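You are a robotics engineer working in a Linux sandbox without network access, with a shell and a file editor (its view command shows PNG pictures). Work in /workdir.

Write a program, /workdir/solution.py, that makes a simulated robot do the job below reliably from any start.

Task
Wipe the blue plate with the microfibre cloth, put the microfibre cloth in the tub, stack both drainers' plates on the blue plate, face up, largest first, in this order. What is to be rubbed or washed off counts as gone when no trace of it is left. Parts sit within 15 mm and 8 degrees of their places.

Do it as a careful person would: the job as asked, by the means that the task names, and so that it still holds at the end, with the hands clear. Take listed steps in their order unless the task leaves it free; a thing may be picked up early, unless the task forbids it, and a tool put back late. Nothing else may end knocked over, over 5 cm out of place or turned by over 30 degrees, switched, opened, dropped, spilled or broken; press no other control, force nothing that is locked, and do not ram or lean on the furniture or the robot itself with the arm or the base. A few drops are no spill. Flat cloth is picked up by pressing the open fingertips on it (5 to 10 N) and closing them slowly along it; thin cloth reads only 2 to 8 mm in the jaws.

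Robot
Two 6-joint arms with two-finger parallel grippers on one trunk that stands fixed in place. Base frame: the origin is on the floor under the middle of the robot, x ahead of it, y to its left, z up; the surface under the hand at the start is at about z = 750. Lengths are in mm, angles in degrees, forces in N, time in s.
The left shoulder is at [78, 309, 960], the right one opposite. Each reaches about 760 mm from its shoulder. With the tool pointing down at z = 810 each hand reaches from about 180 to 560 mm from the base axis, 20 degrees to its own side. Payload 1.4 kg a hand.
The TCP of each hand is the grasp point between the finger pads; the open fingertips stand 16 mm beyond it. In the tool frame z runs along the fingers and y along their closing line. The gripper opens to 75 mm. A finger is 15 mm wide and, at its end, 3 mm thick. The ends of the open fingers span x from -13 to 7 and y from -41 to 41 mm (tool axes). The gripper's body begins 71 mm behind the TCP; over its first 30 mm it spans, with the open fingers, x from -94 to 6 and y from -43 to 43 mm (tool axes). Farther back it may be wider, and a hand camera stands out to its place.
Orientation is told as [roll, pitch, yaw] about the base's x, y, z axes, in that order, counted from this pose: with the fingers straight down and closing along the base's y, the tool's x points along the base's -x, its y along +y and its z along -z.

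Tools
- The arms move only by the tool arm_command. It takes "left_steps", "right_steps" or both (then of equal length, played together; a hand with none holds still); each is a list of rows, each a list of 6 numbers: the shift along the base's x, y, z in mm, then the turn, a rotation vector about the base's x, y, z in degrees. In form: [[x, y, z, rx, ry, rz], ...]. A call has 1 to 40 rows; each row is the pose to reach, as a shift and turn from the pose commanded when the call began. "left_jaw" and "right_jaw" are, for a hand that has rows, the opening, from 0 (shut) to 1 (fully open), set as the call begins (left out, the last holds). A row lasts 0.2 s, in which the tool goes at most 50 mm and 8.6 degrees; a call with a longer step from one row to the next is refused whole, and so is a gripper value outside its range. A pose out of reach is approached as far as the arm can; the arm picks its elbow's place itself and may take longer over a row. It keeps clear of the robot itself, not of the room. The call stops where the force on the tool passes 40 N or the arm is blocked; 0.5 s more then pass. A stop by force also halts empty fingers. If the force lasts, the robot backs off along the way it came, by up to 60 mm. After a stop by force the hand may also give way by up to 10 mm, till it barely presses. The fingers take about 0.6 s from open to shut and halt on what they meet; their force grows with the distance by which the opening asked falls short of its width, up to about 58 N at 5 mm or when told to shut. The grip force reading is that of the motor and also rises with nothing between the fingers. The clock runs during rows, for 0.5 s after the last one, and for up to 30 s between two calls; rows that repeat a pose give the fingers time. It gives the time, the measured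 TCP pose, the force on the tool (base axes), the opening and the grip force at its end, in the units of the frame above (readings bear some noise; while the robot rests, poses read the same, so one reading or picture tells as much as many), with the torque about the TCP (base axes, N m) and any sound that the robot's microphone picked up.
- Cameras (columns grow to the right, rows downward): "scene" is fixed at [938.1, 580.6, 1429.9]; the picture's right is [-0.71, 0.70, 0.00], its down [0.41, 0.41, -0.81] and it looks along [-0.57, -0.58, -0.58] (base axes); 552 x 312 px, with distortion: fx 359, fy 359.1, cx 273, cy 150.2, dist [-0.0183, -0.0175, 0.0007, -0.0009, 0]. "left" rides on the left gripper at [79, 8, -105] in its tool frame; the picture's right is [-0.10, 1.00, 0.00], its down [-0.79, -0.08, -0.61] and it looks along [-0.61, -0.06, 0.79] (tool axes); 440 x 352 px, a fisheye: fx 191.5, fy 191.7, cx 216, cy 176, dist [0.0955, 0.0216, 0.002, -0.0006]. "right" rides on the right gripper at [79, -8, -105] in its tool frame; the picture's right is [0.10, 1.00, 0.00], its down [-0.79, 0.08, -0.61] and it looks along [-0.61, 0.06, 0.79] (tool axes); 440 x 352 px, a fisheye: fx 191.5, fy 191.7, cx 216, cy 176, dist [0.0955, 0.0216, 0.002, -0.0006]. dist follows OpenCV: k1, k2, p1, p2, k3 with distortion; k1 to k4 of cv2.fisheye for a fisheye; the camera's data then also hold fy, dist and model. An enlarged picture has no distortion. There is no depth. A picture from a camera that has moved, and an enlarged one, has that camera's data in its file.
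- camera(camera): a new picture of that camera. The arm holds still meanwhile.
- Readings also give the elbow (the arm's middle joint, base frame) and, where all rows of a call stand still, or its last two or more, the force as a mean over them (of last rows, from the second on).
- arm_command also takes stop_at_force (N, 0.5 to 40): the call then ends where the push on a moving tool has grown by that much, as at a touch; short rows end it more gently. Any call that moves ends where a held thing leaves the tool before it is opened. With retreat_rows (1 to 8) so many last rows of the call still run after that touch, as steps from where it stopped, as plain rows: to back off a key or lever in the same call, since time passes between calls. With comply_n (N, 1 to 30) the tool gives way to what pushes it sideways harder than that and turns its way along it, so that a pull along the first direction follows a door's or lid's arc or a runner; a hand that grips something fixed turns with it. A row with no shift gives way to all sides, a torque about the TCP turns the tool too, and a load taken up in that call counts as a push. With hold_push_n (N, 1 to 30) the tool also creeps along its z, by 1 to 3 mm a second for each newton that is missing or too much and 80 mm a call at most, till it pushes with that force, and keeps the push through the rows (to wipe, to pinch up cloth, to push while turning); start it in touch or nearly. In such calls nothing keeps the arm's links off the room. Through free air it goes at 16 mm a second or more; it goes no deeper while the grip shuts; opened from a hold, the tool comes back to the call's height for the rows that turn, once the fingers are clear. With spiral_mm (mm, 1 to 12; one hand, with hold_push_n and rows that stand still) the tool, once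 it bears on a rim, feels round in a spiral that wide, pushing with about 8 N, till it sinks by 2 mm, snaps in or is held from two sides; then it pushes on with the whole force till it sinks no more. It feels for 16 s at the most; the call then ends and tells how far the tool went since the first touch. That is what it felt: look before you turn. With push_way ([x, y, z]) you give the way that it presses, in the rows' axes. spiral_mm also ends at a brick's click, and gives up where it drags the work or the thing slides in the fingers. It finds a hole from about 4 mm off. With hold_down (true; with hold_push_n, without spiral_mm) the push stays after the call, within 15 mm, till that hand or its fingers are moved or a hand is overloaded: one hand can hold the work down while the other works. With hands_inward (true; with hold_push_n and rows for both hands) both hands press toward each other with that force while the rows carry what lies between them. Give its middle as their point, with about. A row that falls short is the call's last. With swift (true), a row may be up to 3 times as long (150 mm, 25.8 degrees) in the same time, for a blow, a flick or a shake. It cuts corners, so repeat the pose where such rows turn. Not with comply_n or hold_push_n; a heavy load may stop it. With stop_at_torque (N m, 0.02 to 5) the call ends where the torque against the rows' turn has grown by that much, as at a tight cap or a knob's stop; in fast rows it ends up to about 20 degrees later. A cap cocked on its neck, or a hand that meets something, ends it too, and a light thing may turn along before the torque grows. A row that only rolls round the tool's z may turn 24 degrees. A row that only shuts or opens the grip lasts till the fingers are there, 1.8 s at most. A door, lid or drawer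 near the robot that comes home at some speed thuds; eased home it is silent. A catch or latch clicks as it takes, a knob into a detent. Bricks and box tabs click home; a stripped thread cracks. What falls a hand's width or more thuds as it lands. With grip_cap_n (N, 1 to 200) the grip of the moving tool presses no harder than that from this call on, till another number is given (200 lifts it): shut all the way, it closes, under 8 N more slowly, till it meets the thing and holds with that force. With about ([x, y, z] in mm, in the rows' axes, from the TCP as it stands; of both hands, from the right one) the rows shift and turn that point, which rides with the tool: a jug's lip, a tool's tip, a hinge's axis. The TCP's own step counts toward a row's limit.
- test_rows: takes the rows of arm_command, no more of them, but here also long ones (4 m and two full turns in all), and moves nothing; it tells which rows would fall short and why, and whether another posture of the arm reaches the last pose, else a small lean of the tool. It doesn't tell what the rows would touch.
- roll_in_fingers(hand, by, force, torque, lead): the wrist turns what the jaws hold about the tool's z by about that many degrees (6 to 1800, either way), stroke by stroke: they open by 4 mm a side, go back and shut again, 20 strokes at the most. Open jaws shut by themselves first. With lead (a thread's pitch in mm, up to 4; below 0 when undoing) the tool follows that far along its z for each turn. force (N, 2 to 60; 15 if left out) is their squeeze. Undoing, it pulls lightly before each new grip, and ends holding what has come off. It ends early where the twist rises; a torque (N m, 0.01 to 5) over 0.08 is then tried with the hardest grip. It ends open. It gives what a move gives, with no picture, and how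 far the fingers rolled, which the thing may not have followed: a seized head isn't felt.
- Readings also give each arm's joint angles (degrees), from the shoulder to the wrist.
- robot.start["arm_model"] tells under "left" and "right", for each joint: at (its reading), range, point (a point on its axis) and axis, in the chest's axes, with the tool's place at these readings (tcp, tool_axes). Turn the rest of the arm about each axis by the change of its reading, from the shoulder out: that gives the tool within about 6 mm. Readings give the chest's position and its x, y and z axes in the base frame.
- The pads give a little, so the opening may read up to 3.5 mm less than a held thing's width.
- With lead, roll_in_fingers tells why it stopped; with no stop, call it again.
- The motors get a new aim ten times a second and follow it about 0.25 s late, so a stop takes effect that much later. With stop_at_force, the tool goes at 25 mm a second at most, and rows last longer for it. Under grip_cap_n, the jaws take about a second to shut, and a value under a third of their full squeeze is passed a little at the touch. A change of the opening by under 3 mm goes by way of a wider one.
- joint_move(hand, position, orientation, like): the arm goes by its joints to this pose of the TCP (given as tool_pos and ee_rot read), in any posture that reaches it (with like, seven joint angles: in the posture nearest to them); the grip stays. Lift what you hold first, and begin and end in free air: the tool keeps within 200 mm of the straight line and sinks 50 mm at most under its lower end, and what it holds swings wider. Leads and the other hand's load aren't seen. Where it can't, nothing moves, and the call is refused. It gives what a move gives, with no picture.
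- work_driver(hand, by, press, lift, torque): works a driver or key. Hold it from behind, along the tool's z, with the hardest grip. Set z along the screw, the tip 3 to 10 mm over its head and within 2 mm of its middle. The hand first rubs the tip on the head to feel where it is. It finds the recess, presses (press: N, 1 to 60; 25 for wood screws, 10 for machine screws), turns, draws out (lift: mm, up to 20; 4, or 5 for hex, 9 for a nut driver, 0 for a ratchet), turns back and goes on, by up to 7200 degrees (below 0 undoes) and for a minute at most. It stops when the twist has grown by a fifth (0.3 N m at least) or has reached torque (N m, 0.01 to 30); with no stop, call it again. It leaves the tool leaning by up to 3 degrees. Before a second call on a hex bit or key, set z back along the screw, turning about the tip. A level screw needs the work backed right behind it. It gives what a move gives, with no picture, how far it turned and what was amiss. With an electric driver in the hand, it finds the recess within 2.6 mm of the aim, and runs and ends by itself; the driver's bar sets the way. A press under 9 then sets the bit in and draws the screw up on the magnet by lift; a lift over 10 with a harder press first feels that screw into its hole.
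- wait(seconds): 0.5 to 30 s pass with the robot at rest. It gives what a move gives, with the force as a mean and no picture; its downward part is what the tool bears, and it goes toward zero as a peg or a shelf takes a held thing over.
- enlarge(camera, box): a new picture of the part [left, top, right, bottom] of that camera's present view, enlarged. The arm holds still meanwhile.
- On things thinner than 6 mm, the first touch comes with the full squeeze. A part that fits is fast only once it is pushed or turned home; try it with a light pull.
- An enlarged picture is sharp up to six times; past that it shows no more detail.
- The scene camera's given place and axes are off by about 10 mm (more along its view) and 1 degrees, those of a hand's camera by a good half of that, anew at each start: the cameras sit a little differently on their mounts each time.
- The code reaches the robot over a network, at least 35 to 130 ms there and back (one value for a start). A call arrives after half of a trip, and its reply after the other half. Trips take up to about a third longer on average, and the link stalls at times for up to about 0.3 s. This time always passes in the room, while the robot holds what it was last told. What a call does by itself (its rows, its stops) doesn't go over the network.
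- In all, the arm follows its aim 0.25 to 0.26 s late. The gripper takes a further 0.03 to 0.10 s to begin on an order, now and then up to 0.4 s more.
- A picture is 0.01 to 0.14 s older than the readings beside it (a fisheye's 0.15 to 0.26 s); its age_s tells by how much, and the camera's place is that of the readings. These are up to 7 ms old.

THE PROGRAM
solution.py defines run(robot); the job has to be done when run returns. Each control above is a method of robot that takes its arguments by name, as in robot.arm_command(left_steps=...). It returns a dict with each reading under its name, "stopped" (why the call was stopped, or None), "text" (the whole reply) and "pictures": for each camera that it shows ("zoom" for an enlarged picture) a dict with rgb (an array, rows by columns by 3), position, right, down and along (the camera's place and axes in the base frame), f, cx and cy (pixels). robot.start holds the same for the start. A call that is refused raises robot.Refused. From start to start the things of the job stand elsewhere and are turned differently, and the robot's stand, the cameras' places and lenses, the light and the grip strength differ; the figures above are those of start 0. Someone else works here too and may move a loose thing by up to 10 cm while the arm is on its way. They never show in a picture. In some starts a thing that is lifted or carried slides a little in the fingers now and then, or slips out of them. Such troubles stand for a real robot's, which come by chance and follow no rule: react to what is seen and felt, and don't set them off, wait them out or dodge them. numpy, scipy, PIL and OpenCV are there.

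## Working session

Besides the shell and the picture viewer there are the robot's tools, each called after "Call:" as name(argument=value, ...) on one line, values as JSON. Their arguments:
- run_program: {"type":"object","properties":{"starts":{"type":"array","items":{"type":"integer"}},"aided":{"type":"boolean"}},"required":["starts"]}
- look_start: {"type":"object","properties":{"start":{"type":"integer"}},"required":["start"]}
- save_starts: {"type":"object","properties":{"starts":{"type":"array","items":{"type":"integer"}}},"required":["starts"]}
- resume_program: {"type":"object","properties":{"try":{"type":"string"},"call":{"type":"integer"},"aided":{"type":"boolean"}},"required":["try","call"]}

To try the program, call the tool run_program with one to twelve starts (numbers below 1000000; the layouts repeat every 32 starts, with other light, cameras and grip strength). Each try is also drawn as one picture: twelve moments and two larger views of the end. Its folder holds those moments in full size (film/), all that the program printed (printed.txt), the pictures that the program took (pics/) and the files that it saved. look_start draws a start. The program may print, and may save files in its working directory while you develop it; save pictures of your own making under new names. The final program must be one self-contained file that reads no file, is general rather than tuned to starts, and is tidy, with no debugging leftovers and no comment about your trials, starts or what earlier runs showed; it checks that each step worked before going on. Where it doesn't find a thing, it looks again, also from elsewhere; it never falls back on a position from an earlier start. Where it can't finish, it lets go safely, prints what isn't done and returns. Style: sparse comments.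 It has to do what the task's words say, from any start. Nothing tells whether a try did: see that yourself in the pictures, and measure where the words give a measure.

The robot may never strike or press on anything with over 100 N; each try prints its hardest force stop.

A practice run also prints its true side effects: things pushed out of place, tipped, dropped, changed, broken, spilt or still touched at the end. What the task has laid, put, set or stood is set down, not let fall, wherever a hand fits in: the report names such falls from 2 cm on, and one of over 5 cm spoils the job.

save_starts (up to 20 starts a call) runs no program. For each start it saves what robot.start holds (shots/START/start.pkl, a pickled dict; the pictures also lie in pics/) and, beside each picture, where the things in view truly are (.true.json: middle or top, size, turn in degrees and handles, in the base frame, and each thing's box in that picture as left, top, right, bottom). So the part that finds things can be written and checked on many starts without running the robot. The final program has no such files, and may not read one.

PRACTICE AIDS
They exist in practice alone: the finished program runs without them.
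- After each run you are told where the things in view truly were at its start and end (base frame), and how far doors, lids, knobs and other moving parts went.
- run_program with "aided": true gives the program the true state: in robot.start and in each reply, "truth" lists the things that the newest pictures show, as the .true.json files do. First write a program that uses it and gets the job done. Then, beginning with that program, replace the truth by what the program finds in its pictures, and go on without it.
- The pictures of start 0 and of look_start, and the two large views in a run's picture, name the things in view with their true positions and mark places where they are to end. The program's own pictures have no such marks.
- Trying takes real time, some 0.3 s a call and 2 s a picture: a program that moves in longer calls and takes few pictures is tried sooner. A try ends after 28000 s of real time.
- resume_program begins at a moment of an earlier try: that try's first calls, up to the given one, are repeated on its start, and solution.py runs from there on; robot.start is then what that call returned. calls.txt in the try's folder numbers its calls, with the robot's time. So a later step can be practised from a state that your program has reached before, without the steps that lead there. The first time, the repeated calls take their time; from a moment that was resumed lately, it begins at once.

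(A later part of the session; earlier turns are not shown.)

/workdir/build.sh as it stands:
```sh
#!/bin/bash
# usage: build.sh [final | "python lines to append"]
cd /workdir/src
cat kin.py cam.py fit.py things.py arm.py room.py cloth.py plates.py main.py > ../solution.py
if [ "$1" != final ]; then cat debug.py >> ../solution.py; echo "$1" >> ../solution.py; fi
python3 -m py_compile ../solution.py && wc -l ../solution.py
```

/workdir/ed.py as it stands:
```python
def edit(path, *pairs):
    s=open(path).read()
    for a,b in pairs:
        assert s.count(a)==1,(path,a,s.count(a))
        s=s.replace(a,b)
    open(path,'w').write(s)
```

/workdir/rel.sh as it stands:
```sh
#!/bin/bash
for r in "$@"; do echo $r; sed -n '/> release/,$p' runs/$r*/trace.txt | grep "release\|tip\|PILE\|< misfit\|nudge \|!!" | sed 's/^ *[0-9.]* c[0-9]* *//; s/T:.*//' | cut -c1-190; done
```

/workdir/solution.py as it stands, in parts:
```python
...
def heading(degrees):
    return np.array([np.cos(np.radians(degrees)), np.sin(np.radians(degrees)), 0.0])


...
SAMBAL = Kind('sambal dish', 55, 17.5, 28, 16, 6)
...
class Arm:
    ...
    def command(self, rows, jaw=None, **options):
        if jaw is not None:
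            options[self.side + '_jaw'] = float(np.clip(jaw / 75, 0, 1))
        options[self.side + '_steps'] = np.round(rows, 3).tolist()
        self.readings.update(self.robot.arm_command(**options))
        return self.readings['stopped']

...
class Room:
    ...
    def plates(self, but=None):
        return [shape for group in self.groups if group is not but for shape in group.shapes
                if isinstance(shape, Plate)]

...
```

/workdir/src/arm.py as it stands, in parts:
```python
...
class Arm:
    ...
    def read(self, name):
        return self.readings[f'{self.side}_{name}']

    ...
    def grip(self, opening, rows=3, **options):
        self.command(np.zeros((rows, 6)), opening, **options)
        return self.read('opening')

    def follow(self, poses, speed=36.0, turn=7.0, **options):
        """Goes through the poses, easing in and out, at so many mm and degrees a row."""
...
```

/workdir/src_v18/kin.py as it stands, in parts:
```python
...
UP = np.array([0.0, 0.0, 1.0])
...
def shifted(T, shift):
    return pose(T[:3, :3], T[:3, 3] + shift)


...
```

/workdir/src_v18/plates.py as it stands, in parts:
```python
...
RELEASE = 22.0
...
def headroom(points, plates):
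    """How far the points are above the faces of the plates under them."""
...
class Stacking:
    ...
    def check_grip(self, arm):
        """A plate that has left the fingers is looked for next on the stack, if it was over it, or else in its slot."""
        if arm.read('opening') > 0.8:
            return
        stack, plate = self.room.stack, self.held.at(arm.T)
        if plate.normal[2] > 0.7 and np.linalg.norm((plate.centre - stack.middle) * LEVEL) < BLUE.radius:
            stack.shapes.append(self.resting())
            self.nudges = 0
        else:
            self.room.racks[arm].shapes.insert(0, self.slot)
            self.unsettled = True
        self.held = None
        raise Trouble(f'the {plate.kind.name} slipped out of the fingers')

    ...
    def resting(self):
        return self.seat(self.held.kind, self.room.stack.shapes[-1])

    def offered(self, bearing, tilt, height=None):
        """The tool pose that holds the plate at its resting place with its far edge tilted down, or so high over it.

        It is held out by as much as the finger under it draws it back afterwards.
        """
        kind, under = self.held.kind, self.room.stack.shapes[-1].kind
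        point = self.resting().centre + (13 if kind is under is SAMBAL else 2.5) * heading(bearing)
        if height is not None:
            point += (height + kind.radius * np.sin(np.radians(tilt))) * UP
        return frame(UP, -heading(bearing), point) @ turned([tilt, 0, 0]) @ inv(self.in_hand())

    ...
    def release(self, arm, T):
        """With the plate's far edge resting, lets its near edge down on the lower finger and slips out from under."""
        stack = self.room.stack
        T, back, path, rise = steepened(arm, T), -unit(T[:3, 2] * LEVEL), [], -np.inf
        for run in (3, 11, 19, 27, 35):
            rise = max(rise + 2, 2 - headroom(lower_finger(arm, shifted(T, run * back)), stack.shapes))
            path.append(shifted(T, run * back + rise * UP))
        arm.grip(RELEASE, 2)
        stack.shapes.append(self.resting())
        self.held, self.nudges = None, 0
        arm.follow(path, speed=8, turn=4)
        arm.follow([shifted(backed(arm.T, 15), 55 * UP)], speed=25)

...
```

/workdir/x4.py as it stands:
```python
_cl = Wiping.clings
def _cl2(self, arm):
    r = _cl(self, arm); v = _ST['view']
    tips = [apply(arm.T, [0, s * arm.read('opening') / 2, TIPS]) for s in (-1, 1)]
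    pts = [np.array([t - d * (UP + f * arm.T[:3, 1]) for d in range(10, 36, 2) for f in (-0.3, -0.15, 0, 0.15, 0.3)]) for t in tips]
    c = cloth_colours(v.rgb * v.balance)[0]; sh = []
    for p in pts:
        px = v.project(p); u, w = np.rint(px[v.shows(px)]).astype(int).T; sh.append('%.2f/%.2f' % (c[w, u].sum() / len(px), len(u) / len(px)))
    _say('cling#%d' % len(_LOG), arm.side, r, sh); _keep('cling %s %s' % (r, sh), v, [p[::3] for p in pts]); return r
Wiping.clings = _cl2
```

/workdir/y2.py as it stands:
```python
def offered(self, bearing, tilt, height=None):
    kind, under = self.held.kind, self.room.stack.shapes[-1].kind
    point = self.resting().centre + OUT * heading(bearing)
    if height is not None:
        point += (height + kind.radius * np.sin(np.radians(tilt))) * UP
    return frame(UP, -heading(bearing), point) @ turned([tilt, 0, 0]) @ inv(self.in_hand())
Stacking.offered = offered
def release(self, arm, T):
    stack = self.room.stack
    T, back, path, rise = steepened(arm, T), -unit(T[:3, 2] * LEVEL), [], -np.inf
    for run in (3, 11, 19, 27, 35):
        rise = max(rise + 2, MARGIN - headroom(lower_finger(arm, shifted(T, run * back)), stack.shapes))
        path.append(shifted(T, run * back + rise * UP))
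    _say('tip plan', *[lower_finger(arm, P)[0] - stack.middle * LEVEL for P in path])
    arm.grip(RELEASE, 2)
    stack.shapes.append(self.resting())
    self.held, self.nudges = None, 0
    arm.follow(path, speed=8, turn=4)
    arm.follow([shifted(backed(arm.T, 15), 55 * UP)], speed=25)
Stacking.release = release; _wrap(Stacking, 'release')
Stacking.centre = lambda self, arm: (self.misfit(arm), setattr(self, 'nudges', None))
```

Call:
resume_program(try="runs/035_start10", call=252, aided=true)

```text
start 10: the program ran to its end; ended at 426 s after 37 calls; force stops 0; side effects: none; picture: runs/038_start10/film.png
truly, at the start (base frame, mm): microfibre cloth middle [627.0, -271.0, 767.0], its own corners [[518.0, -238.0, 756.0], [626.0, -274.0, 753.0], [676.0, -313.0, 753.0], [629.0, -275.0, 791.0]], 31% lying open; blue plate middle [490.0, -40.0, 765.0], turned -90.0 degrees; cloth tub top [635.0, 200.0, 754.0], turned -90.0 degrees; enamel plate middle [421.0, 361.0, 848.0], turned -76.0 degrees; enamel plate middle [449.0, -444.0, 848.0], turned 115.0 degrees; snack plate middle [411.0, 310.0, 833.0], turned -76.0 degrees; snack plate middle [403.0, 267.0, 833.0], turned -76.0 degrees; snack plate middle [449.0, -392.0, 833.0], turned 115.0 degrees; cake plate middle [394.0, 216.0, 819.0], turned -76.0 degrees; cake plate middle [449.0, -341.0, 819.0], turned 115.0 degrees; sambal dish middle [385.0, 167.0, 803.0], turned -76.0 degrees; sambal dish middle [449.0, -291.0, 803.0], turned 115.0 degrees; checked towel middle [394.0, -648.0, 777.0], its own corners [[384.0, -630.0, 751.0], [414.0, -743.0, 773.0], [366.0, -654.0, 800.0], [413.0, -518.0, 751.0]], 17% lying open; plate drainer middle [402.0, 259.0, 828.0], turned -101.0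 degrees; plate drainer middle [449.0, -340.0, 828.0], turned 90.0 degrees
truly, at the end (base frame, mm): microfibre cloth middle [620.0, 223.0, 776.0], its own corners [[614.0, 146.0, 757.0], [605.0, 216.0, 766.0], [710.0, 212.0, 771.0], [612.0, 277.0, 810.0]], 26% lying open; blue plate middle [490.0, -40.0, 765.0], turned -90.0 degrees; cloth tub top [635.0, 200.0, 754.0], turned -90.0 degrees; enamel plate middle [493.0, -44.0, 772.0], turned -50.0 degrees; enamel plate middle [493.0, -43.0, 778.0], turned 55.0 degrees; snack plate middle [496.0, -40.0, 789.0], turned -48.0 degrees; snack plate middle [494.0, -43.0, 795.0], turned -46.0 degrees; snack plate middle [497.0, -39.0, 783.0], turned 59.0 degrees; cake plate middle [489.0, -47.0, 799.0], turned -36.0 degrees; cake plate middle [488.0, -45.0, 805.0], turned 53.0 degrees; sambal dish middle [487.0, -40.0, 817.0], turned -33.0 degrees; sambal dish middle [488.0, -36.0, 811.0], turned 53.0 degrees; plate drainer middle [403.0, 263.0, 828.0], turned -100.0 degrees; tub middle [635.0, 200.0, 772.0], turned -90.0 degrees; plate drainer middle [450.0, -342.0, 828.0], turned 90.0 degrees; hanging loop middle [702.0, 192.0, 765.0]
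```

```bash
cd /workdir; ./rel.sh 038
```

```text
038
> release left 
tip plan [-39.4  30.5 825.3] [-46.7  33.9 827.3] [-53.9  37.2 829.3] [-61.2  40.6 831.3] [-68.4  44.  833.3]
tip [-36.5  27.3 819.3] pitch 33 cak(-2,-5,805|0) sam(4,0,811|0) sam(2,-1,818|2)
tip [-37.7  28.9 815. ] pitch 39 cak(-2,-5,805|0) sam(2,1,815|10) sam(1,-1,823|7)
tip [-37.9  28.2 817.5] pitch 46 cak(-2,-5,805|0) sam(1,3,812|2) sam(1,-1,819|1)
tip [-43.2  32.1 821.9] pitch 55 cak(-2,-5,805|0) sam(-1,4,811|0) sam(-2,0,819|5)
tip [-49.4  35.8 821.7] pitch 56 cak(-2,-5,805|0) sam(-2,4,811|0) sam(-3,0,817|0)
tip [-65.   44.7 824.4] pitch 56 cak(-2,-5,805|0) sam(-2,4,811|0) sam(-3,0,817|0)
tip [-69.   47.2 824.2] pitch 57 cak(-2,-5,805|0) sam(-2,4,811|0) sam(-3,0,817|0)
tip [-80.   51.2 888.1] pitch 57 cak(-2,-5,805|0) sam(-2,4,811|0) sam(-3,0,817|0)
PILE ena(3,-4,772|0) ena(3,-3,778|0) sna(7,1,783|0) sna(6,0,789|0) sna(4,-3,795|0) cak(-1,-7,799|0) cak(-2,-5,805|0) sam(-2,4,811|0) sam(-3,0,817|0)
< misfit [ 2.4 -0.8  0. ] top-under [-4.2 -0.   5.1] n [0.  0.3] top z 824.6 
PILE ena(3,-4,772|0) ena(3,-3,778|0) sna(7,1,783|0) sna(6,0,789|0) sna(4,-3,795|0) cak(-1,-7,799|0) cak(-2,-5,805|0) sam(-2,4,811|0) sam(-3,0,817|0)
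```

```bash
cd /workdir; python3 - <<'E'
s=open('y2.py').read()
s=s.replace("    arm.grip(RELEASE, 2)\n","    arm.follow([shifted(arm.T, LIFT * UP)], speed=5, jaw=RELEASE)\n")
open('y2.py','w').write(s)
E
./build.sh "$(cat y1.py y2.py; echo 'SPLIT=True; OUT=2.5; MARGIN=4; LIFT=9')"
```

```text
1575 ../solution.py
```

Call:
resume_program(try="runs/035_start10", call=252, aided=true)

```text
start 10: the program ran to its end; ended at 422 s after 35 calls; force stops 0; side effects: none; picture: runs/039_start10/film.png
truly, at the start (base frame, mm): microfibre cloth middle [627.0, -271.0, 767.0], its own corners [[518.0, -238.0, 756.0], [626.0, -274.0, 753.0], [676.0, -313.0, 753.0], [629.0, -275.0, 791.0]], 31% lying open; blue plate middle [490.0, -40.0, 765.0], turned -90.0 degrees; cloth tub top [635.0, 200.0, 754.0], turned -90.0 degrees; enamel plate middle [421.0, 361.0, 848.0], turned -76.0 degrees; enamel plate middle [449.0, -444.0, 848.0], turned 115.0 degrees; snack plate middle [411.0, 310.0, 833.0], turned -76.0 degrees; snack plate middle [403.0, 267.0, 833.0], turned -76.0 degrees; snack plate middle [449.0, -392.0, 833.0], turned 115.0 degrees; cake plate middle [394.0, 216.0, 819.0], turned -76.0 degrees; cake plate middle [449.0, -341.0, 819.0], turned 115.0 degrees; sambal dish middle [385.0, 167.0, 803.0], turned -76.0 degrees; sambal dish middle [449.0, -291.0, 803.0], turned 115.0 degrees; checked towel middle [394.0, -648.0, 777.0], its own corners [[384.0, -630.0, 751.0], [414.0, -743.0, 773.0], [366.0, -654.0, 800.0], [413.0, -518.0, 751.0]], 17% lying open; plate drainer middle [402.0, 259.0, 828.0], turned -101.0 degrees; plate drainer middle [449.0, -340.0, 828.0], turned 90.0 degrees
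truly, at the end (base frame, mm): microfibre cloth middle [620.0, 223.0, 776.0], its own corners [[614.0, 146.0, 757.0], [605.0, 216.0, 766.0], [710.0, 212.0, 771.0], [612.0, 277.0, 810.0]], 26% lying open; blue plate middle [490.0, -40.0, 765.0], turned -90.0 degrees; cloth tub top [635.0, 200.0, 754.0], turned -90.0 degrees; enamel plate middle [493.0, -44.0, 772.0], turned -50.0 degrees; enamel plate middle [493.0, -43.0, 778.0], turned 55.0 degrees; snack plate middle [496.0, -40.0, 789.0], turned -48.0 degrees; snack plate middle [494.0, -43.0, 795.0], turned -46.0 degrees; snack plate middle [497.0, -39.0, 783.0], turned 59.0 degrees; cake plate middle [489.0, -47.0, 799.0], turned -36.0 degrees; cake plate middle [488.0, -45.0, 805.0], turned 53.0 degrees; sambal dish middle [487.0, -39.0, 817.0], turned -35.0 degrees; sambal dish middle [492.0, -39.0, 811.0], turned 51.0 degrees; plate drainer middle [403.0, 264.0, 828.0], turned -100.0 degrees; tub middle [635.0, 200.0, 772.0], turned -90.0 degrees; plate drainer middle [450.0, -342.0, 828.0], turned 90.0 degrees; hanging loop middle [702.0, 192.0, 765.0]
```

```bash
cd /workdir; ./rel.sh 039
```

```text
039
> release left 
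tip plan [-38.2  29.1 821.5] [-44.9  33.5 823.5] [-51.6  38.  825.5] [-58.2  42.4 827.5] [-64.9  46.8 829.5]
tip [-37.4  27.4 821.3] pitch 34 cak(-2,-5,805|0) sam(3,1,811|0) sam(-1,1,818|3)
tip [-38.4  28.  820.6] pitch 40 cak(-2,-5,805|0) sam(2,1,811|0) sam(-1,1,819|3)
tip [-38.6  28.2 820. ] pitch 47 cak(-2,-5,805|0) sam(2,1,811|0) sam(-1,0,819|4)
tip [-39.9  29.  828.2] pitch 55 cak(-2,-5,805|0) sam(2,1,811|0) sam(-1,0,822|9)
tip [-48.2  34.5 824.9] pitch 56 cak(-2,-5,805|0) sam(2,1,811|0) sam(-3,1,817|0)
tip [-62.4  44.4 829. ] pitch 57 cak(-2,-5,805|0) sam(2,1,811|0) sam(-3,1,817|0)
tip [-65.3  46.3 830.6] pitch 57 cak(-2,-5,805|0) sam(2,1,811|0) sam(-3,1,817|0)
tip [-73.7  51.9 893. ] pitch 57 cak(-2,-5,805|0) sam(2,1,811|0) sam(-3,1,817|0)
PILE ena(3,-4,772|0) ena(3,-3,778|0) sna(7,1,783|0) sna(6,0,789|0) sna(4,-3,795|0) cak(-1,-7,799|0) cak(-2,-5,805|0) sam(2,1,811|0) sam(-3,1,817|0)
< misfit [ 3.6 -0.8  0. ] top-under [-5.6  0.4  4.7] n [-0.2  0.2] top z 824.4 
PILE ena(3,-4,772|0) ena(3,-3,778|0) sna(7,1,783|0) sna(6,0,789|0) sna(4,-3,795|0) cak(-1,-7,799|0) cak(-2,-5,805|0) sam(2,1,811|0) sam(-3,1,817|0)
```

```bash
cd /workdir; for s in 10 27 44 55; do t=$(grep "> pick" runs/035_start$s/trace.txt | head -1 | awk '{print $1}');  echo $s $(grep " $t s" runs/035_start$s/calls.txt); done; ./build.sh "$(cat y1.py y2.py; echo 'SPLIT=True; OUT=2.5; MARGIN=4; LIFT=9')"
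```

```text
10 63 107.2 s arm_command 64 107.2 s camera
27 63 109.9 s arm_command
44 61 103.7 s arm_command
55 61 106.6 s arm_command
1575 ../solution.py
```

Call:
resume_program(try="runs/035_start27", call=63, aided=true)

```text
start 27: the program ran to its end; ended at 420 s after 248 calls; force stops 0; side effects: none; picture: runs/040_start27/film.png
truly, at the start (base frame, mm): microfibre cloth middle [627.0, -321.0, 767.0], its own corners [[518.0, -288.0, 756.0], [626.0, -324.0, 753.0], [676.0, -363.0, 753.0], [629.0, -325.0, 791.0]], 31% lying open; blue plate middle [490.0, -90.0, 765.0], turned -90.0 degrees; cloth tub top [635.0, 150.0, 754.0], turned -90.0 degrees; enamel plate middle [440.0, 313.0, 848.0], turned -65.0 degrees; enamel plate middle [444.0, -499.0, 848.0], turned 118.0 degrees; snack plate middle [440.0, 261.0, 833.0], turned -65.0 degrees; snack plate middle [440.0, 217.0, 833.0], turned -65.0 degrees; snack plate middle [440.0, -447.0, 833.0], turned 118.0 degrees; cake plate middle [440.0, 166.0, 819.0], turned -65.0 degrees; cake plate middle [437.0, -396.0, 819.0], turned 118.0 degrees; sambal dish middle [440.0, 116.0, 803.0], turned -65.0 degrees; sambal dish middle [434.0, -346.0, 803.0], turned 118.0 degrees; plate drainer middle [437.0, -396.0, 828.0], turned 94.0 degrees; checked towel middle [394.0, -698.0, 777.0], its own corners [[384.0, -680.0, 751.0], [414.0, -793.0, 773.0], [366.0, -704.0, 800.0], [413.0, -568.0, 751.0]], 17% lying open; plate drainer middle [440.0, 209.0, 828.0], turned -90.0 degrees
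truly, at the end (base frame, mm): microfibre cloth middle [630.0, 175.0, 776.0], its own corners [[610.0, 97.0, 758.0], [625.0, 157.0, 791.0], [653.0, 222.0, 757.0], [590.0, 185.0, 776.0]], 29% lying open; blue plate middle [490.0, -90.0, 765.0], turned -90.0 degrees; enamel plate middle [488.0, -90.0, 772.0], turned -41.0 degrees; enamel plate middle [489.0, -92.0, 778.0], turned 61.0 degrees; snack plate middle [490.0, -90.0, 788.0], turned -40.0 degrees; snack plate middle [489.0, -87.0, 794.0], turned -41.0 degrees; snack plate middle [489.0, -89.0, 782.0], turned 59.0 degrees; cake plate middle [489.0, -88.0, 798.0], turned -33.0 degrees; cake plate middle [484.0, -89.0, 805.0], turned 54.0 degrees; sambal dish middle [490.0, -89.0, 817.0], turned -32.0 degrees; sambal dish middle [486.0, -88.0, 811.0], turned 53.0 degrees; plate drainer middle [442.0, 214.0, 828.0], turned -89.0 degrees; tub middle [635.0, 150.0, 772.0], turned -90.0 degrees; plate drainer middle [440.0, -399.0, 828.0], turned 92.0 degrees
```

```bash
cd /workdir; ./rel.sh 040 | grep -v "misfit" | awk '/PILE/{n++; if(n%2==0) next} {print}' | sed 's/pitch \([0-9]*\).* \([^ ]* [^ ]*\)$/p\1 \2/' | cut -c1-170
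```

```text
040
> release left 
tip plan [-72.3  50.8 774. ] [-78.9  55.3 776. ] [-85.5  59.9 778. ] [-92.1  64.4 780. ] [-98.6  69.  782. ]
tip [-67.5  47.4 824.1] pitch 35 ena(-5,1,796|18)
tip [-68.9  49.7 815. ] pitch 39 ena(-4,1,792|15)
tip [-69.2  48.4 810.7] pitch 44 ena(-2,0,791|14)
tip [-72.2  50.2 794.6] pitch 51 ena(-1,-1,784|10)
tip [-75.   52.6 787.9] pitch 54 ena(-1,-1,780|8)
tip [-85.7  61.6 787.5] pitch 55 ena(-2,0,772|0)
tip [-93.6  67.6 791.3] pitch 55 ena(-2,0,772|0)
tip [-102.6   72.5  856.7] pitch 54 ena(-2,0,772|0)
PILE ena(-2,0,772|0)
> release right 
tip plan [-72.6 -50.3 784.6] [-78.9 -55.3 787.1] [-85.2 -60.2 789.5] [-91.5 -65.1 791.5] [-97.8 -70.  793.5]
tip [-68.3 -48.  833.3] p34 ena(-2,0,772|0) ena(-2,-3,806|17)
tip [-71.8 -48.9 822.7] p39 ena(-2,0,772|0) ena(-3,-4,801|14)
tip [-72.8 -50.8 812.3] p45 ena(-2,0,773|0) ena(-2,-4,797|12)
tip [-72.9 -50.9 800.3] p52 ena(-2,0,772|0) ena(0,-2,792|9)
tip [-76.7 -53.6 793. ] p55 ena(-2,0,772|0) ena(0,-2,787|6)
tip [-86.1 -61.2 797.7] p55 ena(-2,0,772|0) ena(-1,-2,778|0)
tip [-92.5 -67.4 800.6] p55 ena(-2,0,772|0) ena(-1,-2,778|0)
tip [-103.3  -73.4  864.4] p55 ena(-2,0,772|0) ena(-1,-2,778|0)
PILE ena(-2,0,772|0) ena(-1,-2,778|0)
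> release right 
tip plan [-63.4 -44.7 786.4] [-70.  -49.3 788.8] [-76.5 -53.9 791.2] [-83.1 -58.5 793.6] [-89.6 -63.1 796. ]
tip [-62.3 -40.7 800.6] p37 ena(-1,-2,778|0) sna(0,1,793|9)
tip [-64.  -41.5 798.4] p42 ena(-1,-2,778|0) sna(0,1,792|8)
tip [-64.9 -43.  791.4] p49 ena(-1,-2,778|0) sna(0,1,790|7)
tip [-63.9 -45.  792. ] p55 ena(-1,-2,778|0) sna(1,0,791|7)
tip [-72.  -49.9 796.3] p55 ena(-1,-2,778|0) sna(0,1,788|5)
tip [-80.7 -57.4 802.4] p55 ena(-1,-2,778|0) sna(-1,1,782|0)
tip [-84.7 -59.9 802. ] p55 ena(-1,-2,778|0) sna(-1,1,782|0)
tip [-95.9 -66.6 864.5] p55 ena(-1,-2,778|0) sna(-1,1,782|0)
PILE ena(-2,0,772|0) ena(-1,-2,778|0) sna(-1,1,782|0)
> release left 
tip plan [-65.8  45.6 790.8] [-72.6  49.9 794.5] [-79.4  54.1 796.5] [-86.2  58.4 798.5] [-92.9  62.6 800.5]
tip [-62.7  42.8 804.9] p36 sna(-1,1,782|0) sna(0,2,798|8)
tip [-67.9  46.2 796.1] p42 sna(-1,1,782|0) sna(-3,4,793|5)
tip [-69.7  46.3 793. ] p49 sna(-1,1,782|0) sna(-4,3,792|5)
tip [-68.1  45.  801.1] p55 sna(-1,1,782|0) sna(-2,1,798|8)
tip [-79.   53.2 795. ] p57 sna(-1,1,782|0) sna(-2,2,788|0)
tip [-88.8  59.7 803.4] p56 sna(-1,1,782|0) sna(-2,2,788|0)
tip [-91.9  62.3 803.9] p56 sna(-1,1,782|0) sna(-2,2,788|0)
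tip [-101.1   67.2  867.7] p56 sna(-1,1,782|0) sna(-2,2,788|0)
PILE ena(-2,0,772|0) ena(-1,-2,778|0) sna(-1,1,782|0) sna(-2,2,788|0)
> release left 
tip plan [-67.7  46.4 796.9] [-74.3  51.  800.6] [-80.8  55.6 802.6] [-87.4  60.2 804.6] [-93.9  64.8 806.6]
tip [-63.2  43.6 811.6] p36 sna(-2,2,788|0) sna(-1,1,804|8)
tip [-68.6  48.  801.4] p42 sna(-2,2,788|0) sna(-4,5,799|5)
tip [-68.9  48.4 800. ] p49 sna(-2,2,788|0) sna(-4,4,799|5)
tip [-67.6  47.9 806.5] p55 sna(0,0,788|0) sna(-2,3,803|8)
tip [-78.1  56.1 801.4] p56 sna(0,0,788|0) sna(-3,4,795|0)
tip [-89.1  63.7 807.6] p56 sna(0,0,788|0) sna(-3,4,795|0)
tip [-91.9  65.4 809.6] p56 sna(0,0,788|0) sna(-3,4,795|0)
tip [-99.3  70.8 873.6] p56 sna(0,0,788|0) sna(-3,4,795|0)
PILE ena(-2,0,772|0) ena(-1,-2,778|0) sna(-1,1,782|0) sna(0,0,788|0) sna(-3,4,795|0)
> release left 
tip plan [-52.   37.6 794.4] [-58.8  41.9 798.1] [-65.6  46.1 801.8] [-72.4  50.4 805.5] [-79.2  54.6 809.2]
tip [-48.2  35.2 812.9] p35 sna(-2,3,795|0) cak(1,0,807|9)
tip [-52.2  37.8 805.8] p41 sna(-2,3,795|0) cak(-1,1,803|8)
tip [-52.7  38.7 804.5] p48 sna(-2,3,795|0) cak(-1,1,804|8)
tip [-52.7  39.2 806.7] p55 sna(-1,3,794|0) cak(0,0,805|9)
tip [-63.1  45.4 803.2] p56 sna(-1,3,794|0) cak(-2,2,799|2)
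tip [-74.   50.8 814.5] p55 sna(-1,3,794|0) cak(-2,2,798|0)
tip [-76.1  52.6 815.8] p55 sna(-1,3,794|0) cak(-2,2,798|0)
tip [-86.4  59.  880.3] p55 sna(-1,3,794|0) cak(-2,2,798|0)
PILE ena(-2,0,772|0) ena(-1,-2,778|0) sna(-1,1,782|0) sna(0,0,788|0) sna(-1,3,794|0) cak(-2,2,798|0)
> release right 
tip plan [-55.2 -34.6 805.3] [-61.6 -39.4 808.6] [-68.1 -44.1 810.6] [-74.5 -48.8 812.6] [-81.  -53.6 814.6]
tip [-53.3 -31.3 820.8] p35 cak(-2,2,798|0) cak(-5,1,814|11)
tip [-57.4 -32.4 816. ] p41 cak(-2,2,798|0) cak(-6,2,812|9)
tip [-59.  -33.4 810.6] p48 cak(-2,2,798|0) cak(-6,2,810|7)
tip [-57.6 -34.7 813.3] p55 cak(-1,2,798|0) cak(-5,1,812|9)
tip [-65.5 -39.5 813.7] p55 cak(-1,2,798|0) cak(-6,2,808|5)
tip [-74.9 -46.8 820.1] p55 cak(-1,2,798|0) cak(-6,2,805|1)
tip [-78.7 -50.  820.5] p55 cak(-1,2,798|0) cak(-6,2,805|1)
tip [-88.8 -56.1 883. ] p56 cak(-1,2,798|0) cak(-6,2,805|1)
PILE ena(-2,0,772|0) ena(-1,-2,778|0) sna(-1,1,782|0) sna(0,0,788|0) sna(-1,3,794|0) cak(-1,2,798|0) cak(-6,2,805|1)
> release right 
tip plan [-43.4 -28.4 804.5] [-49.9 -33.  807.8] [-56.5 -37.7 811.2] [-63.  -42.3 814.5] [-69.5 -46.9 816.5]
tip [-39.2 -25.5 814.6] p35 cak(-6,2,805|1) sam(1,-1,813|4)
tip [-44.5 -26.4 809.5] p41 cak(-6,2,805|1) sam(1,-1,811|1)
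tip [-44.6 -26.5 806.2] p48 cak(-6,2,805|1) sam(1,-1,811|1)
tip [-45.3 -27.9 808.1] p55 cak(-6,2,805|1) sam(1,-1,811|1)
tip [-54.  -32.7 810.8] p55 cak(-7,1,805|1) sam(0,-1,811|1)
tip [-64.6 -41.6 816. ] p56 cak(-7,1,805|1) sam(0,-1,811|1)
tip [-67.9 -43.8 816.9] p56 cak(-7,1,805|1) sam(0,-1,811|1)
tip [-80.  -49.1 879.4] p57 cak(-7,1,805|1) sam(0,-1,811|1)
PILE ena(-2,0,772|0) ena(-1,-2,778|0) sna(-1,1,782|0) sna(0,0,788|0) sna(-1,3,794|0) cak(-1,2,798|0) cak(-7,1,805|1) sam(0,-1,811|1)
> release left 
tip plan [-40.5  29.7 817.5] [-47.5  33.6 821.6] [-54.4  37.5 823.6] [-61.4  41.4 825.6] [-68.4  45.3 827.6]
tip [-36.4  27.2 816.3] p35 sam(0,-1,811|1) sam(4,-1,818|2)
tip [-38.   28.8 815.4] p40 sam(-1,1,811|1) sam(2,0,818|2)
tip [-41.1  30.3 815.3] p48 sam(-3,2,811|1) sam(0,1,819|3)
tip [-42.5  30.6 824.4] p55 sam(-4,2,811|1) sam(0,0,823|8)
tip [-53.6  38.4 818.5] p57 sam(-4,2,811|1) sam(0,1,817|1)
tip [-65.   46.1 824. ] p57 sam(-4,2,811|1) sam(0,1,817|1)
tip [-67.7  47.5 825. ] p57 sam(-4,2,811|1) sam(0,1,817|1)
tip [-77.8  50.9 887.6] p57 sam(-4,2,811|1) sam(0,1,817|1)
PILE ena(-2,0,772|0) ena(-1,-2,778|0) sna(-1,1,782|0) sna(0,0,788|0) sna(-1,3,794|0) cak(-1,2,798|0) cak(-6,1,805|1) sam(-4,2,811|1) sam(0,1,817|1)
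```

```bash
cd /workdir; cat > /tmp/e.py <<'E'
from ed import edit
edit('src/plates.py',
("""        \"\"\"The tool pose that holds the plate at its resting place with its far edge tilted down, or so high over it.

        It is held out by as much as the finger under it draws it back afterwards.
        \"\"\"
        kind, under = self.held.kind, self.room.stack.shapes[-1].kind
        point = self.resting().centre + (13 if kind is under is SAMBAL else 2.5) * heading(bearing)
        if height is not None:
            point += (height + kind.radius * np.sin(np.radians(tilt))) * UP
""","""        \"\"\"The tool pose that holds the plate at its resting place with its far edge tilted down, or so high over it.\"\"\"
        point = self.resting().centre + 2.5 * heading(bearing)
        if height is not None:
            point += (height + self.held.kind.radius * np.sin(np.radians(tilt))) * UP
"""),
("rise = max(rise + 2, 2 - headroom(","rise = max(rise + 2, 4.5 - headroom("),
("""        arm.grip(RELEASE, 2)
        stack.shapes.append(self.resting())
        self.held, self.nudges = None, 0
""","""        stack.shapes.append(self.resting())
        self.held, self.nudges = None, 0
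        # this lift only takes up the joints' slack, which would let the finger scrape along the plate below
        arm.follow([shifted(arm.T, 9 * UP)], speed=5, jaw=RELEASE)
"""))
E
python3 -c "import sys; sys.path.insert(0,'/workdir'); exec(open('/tmp/e.py').read())"; ./build.sh final; awk 'length>120{print FILENAME": "FNR}' solution.py; grep -n "def release" -A16 solution.py
```

```text
1398 ../solution.py
1278:    def release(self, arm, T):
1279-        """With the plate's far edge resting, lets its near edge down on the lower finger and slips out from under."""
1280-        stack = self.room.stack
1281-        T, back, path, rise = steepened(arm, T), -unit(T[:3, 2] * LEVEL), [], -np.inf
1282-        for run in (3, 11, 19, 27, 35):
1283-            rise = max(rise + 2, 4.5 - headroom(lower_finger(arm, shifted(T, run * back)), stack.shapes))
1284-            path.append(shifted(T, run * back + rise * UP))
1285-        stack.shapes.append(self.resting())
1286-        self.held, self.nudges = None, 0
1287-        # this lift only takes up the joints' slack, which would let the finger scrape along the plate below
1288-        arm.follow([shifted(arm.T, 9 * UP)], speed=5, jaw=RELEASE)
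1289-        arm.follow(path, speed=8, turn=4)
1290-        arm.follow([shifted(backed(arm.T, 15), 55 * UP)], speed=25)
1291-
1292-    def misfit(self, arm):
1293-        """The way from where the top plate lies to where it belongs."""
1294-        stack = self.room.stack
```

```bash
cd /workdir; cat > /tmp/e.py <<'E'
from ed import edit
edit('src/plates.py',
("""        stack.shapes.append(self.resting())
        self.held, self.nudges = None, 0
        # this lift only takes up the joints' slack, which would let the finger scrape along the plate below
        arm.follow([shifted(arm.T, 9 * UP)], speed=5, jaw=RELEASE)
""","""        # this lift only takes up the joints' slack, which would let the finger scrape along the plate below
        arm.command([[0, 0, z, 0, 0, 0] for z in (3, 6, 9)], RELEASE)
        stack.shapes.append(self.resting())
        self.held, self.nudges = None, 0
"""))
E
python3 -c "import sys; sys.path.insert(0,'/workdir'); exec(open('/tmp/e.py').read())"; ./build.sh final; cp solution.py solution_041_final.py; ./build.sh "$(cat x4.py)"
```

```text
1398 ../solution.py
1519 ../solution.py
```

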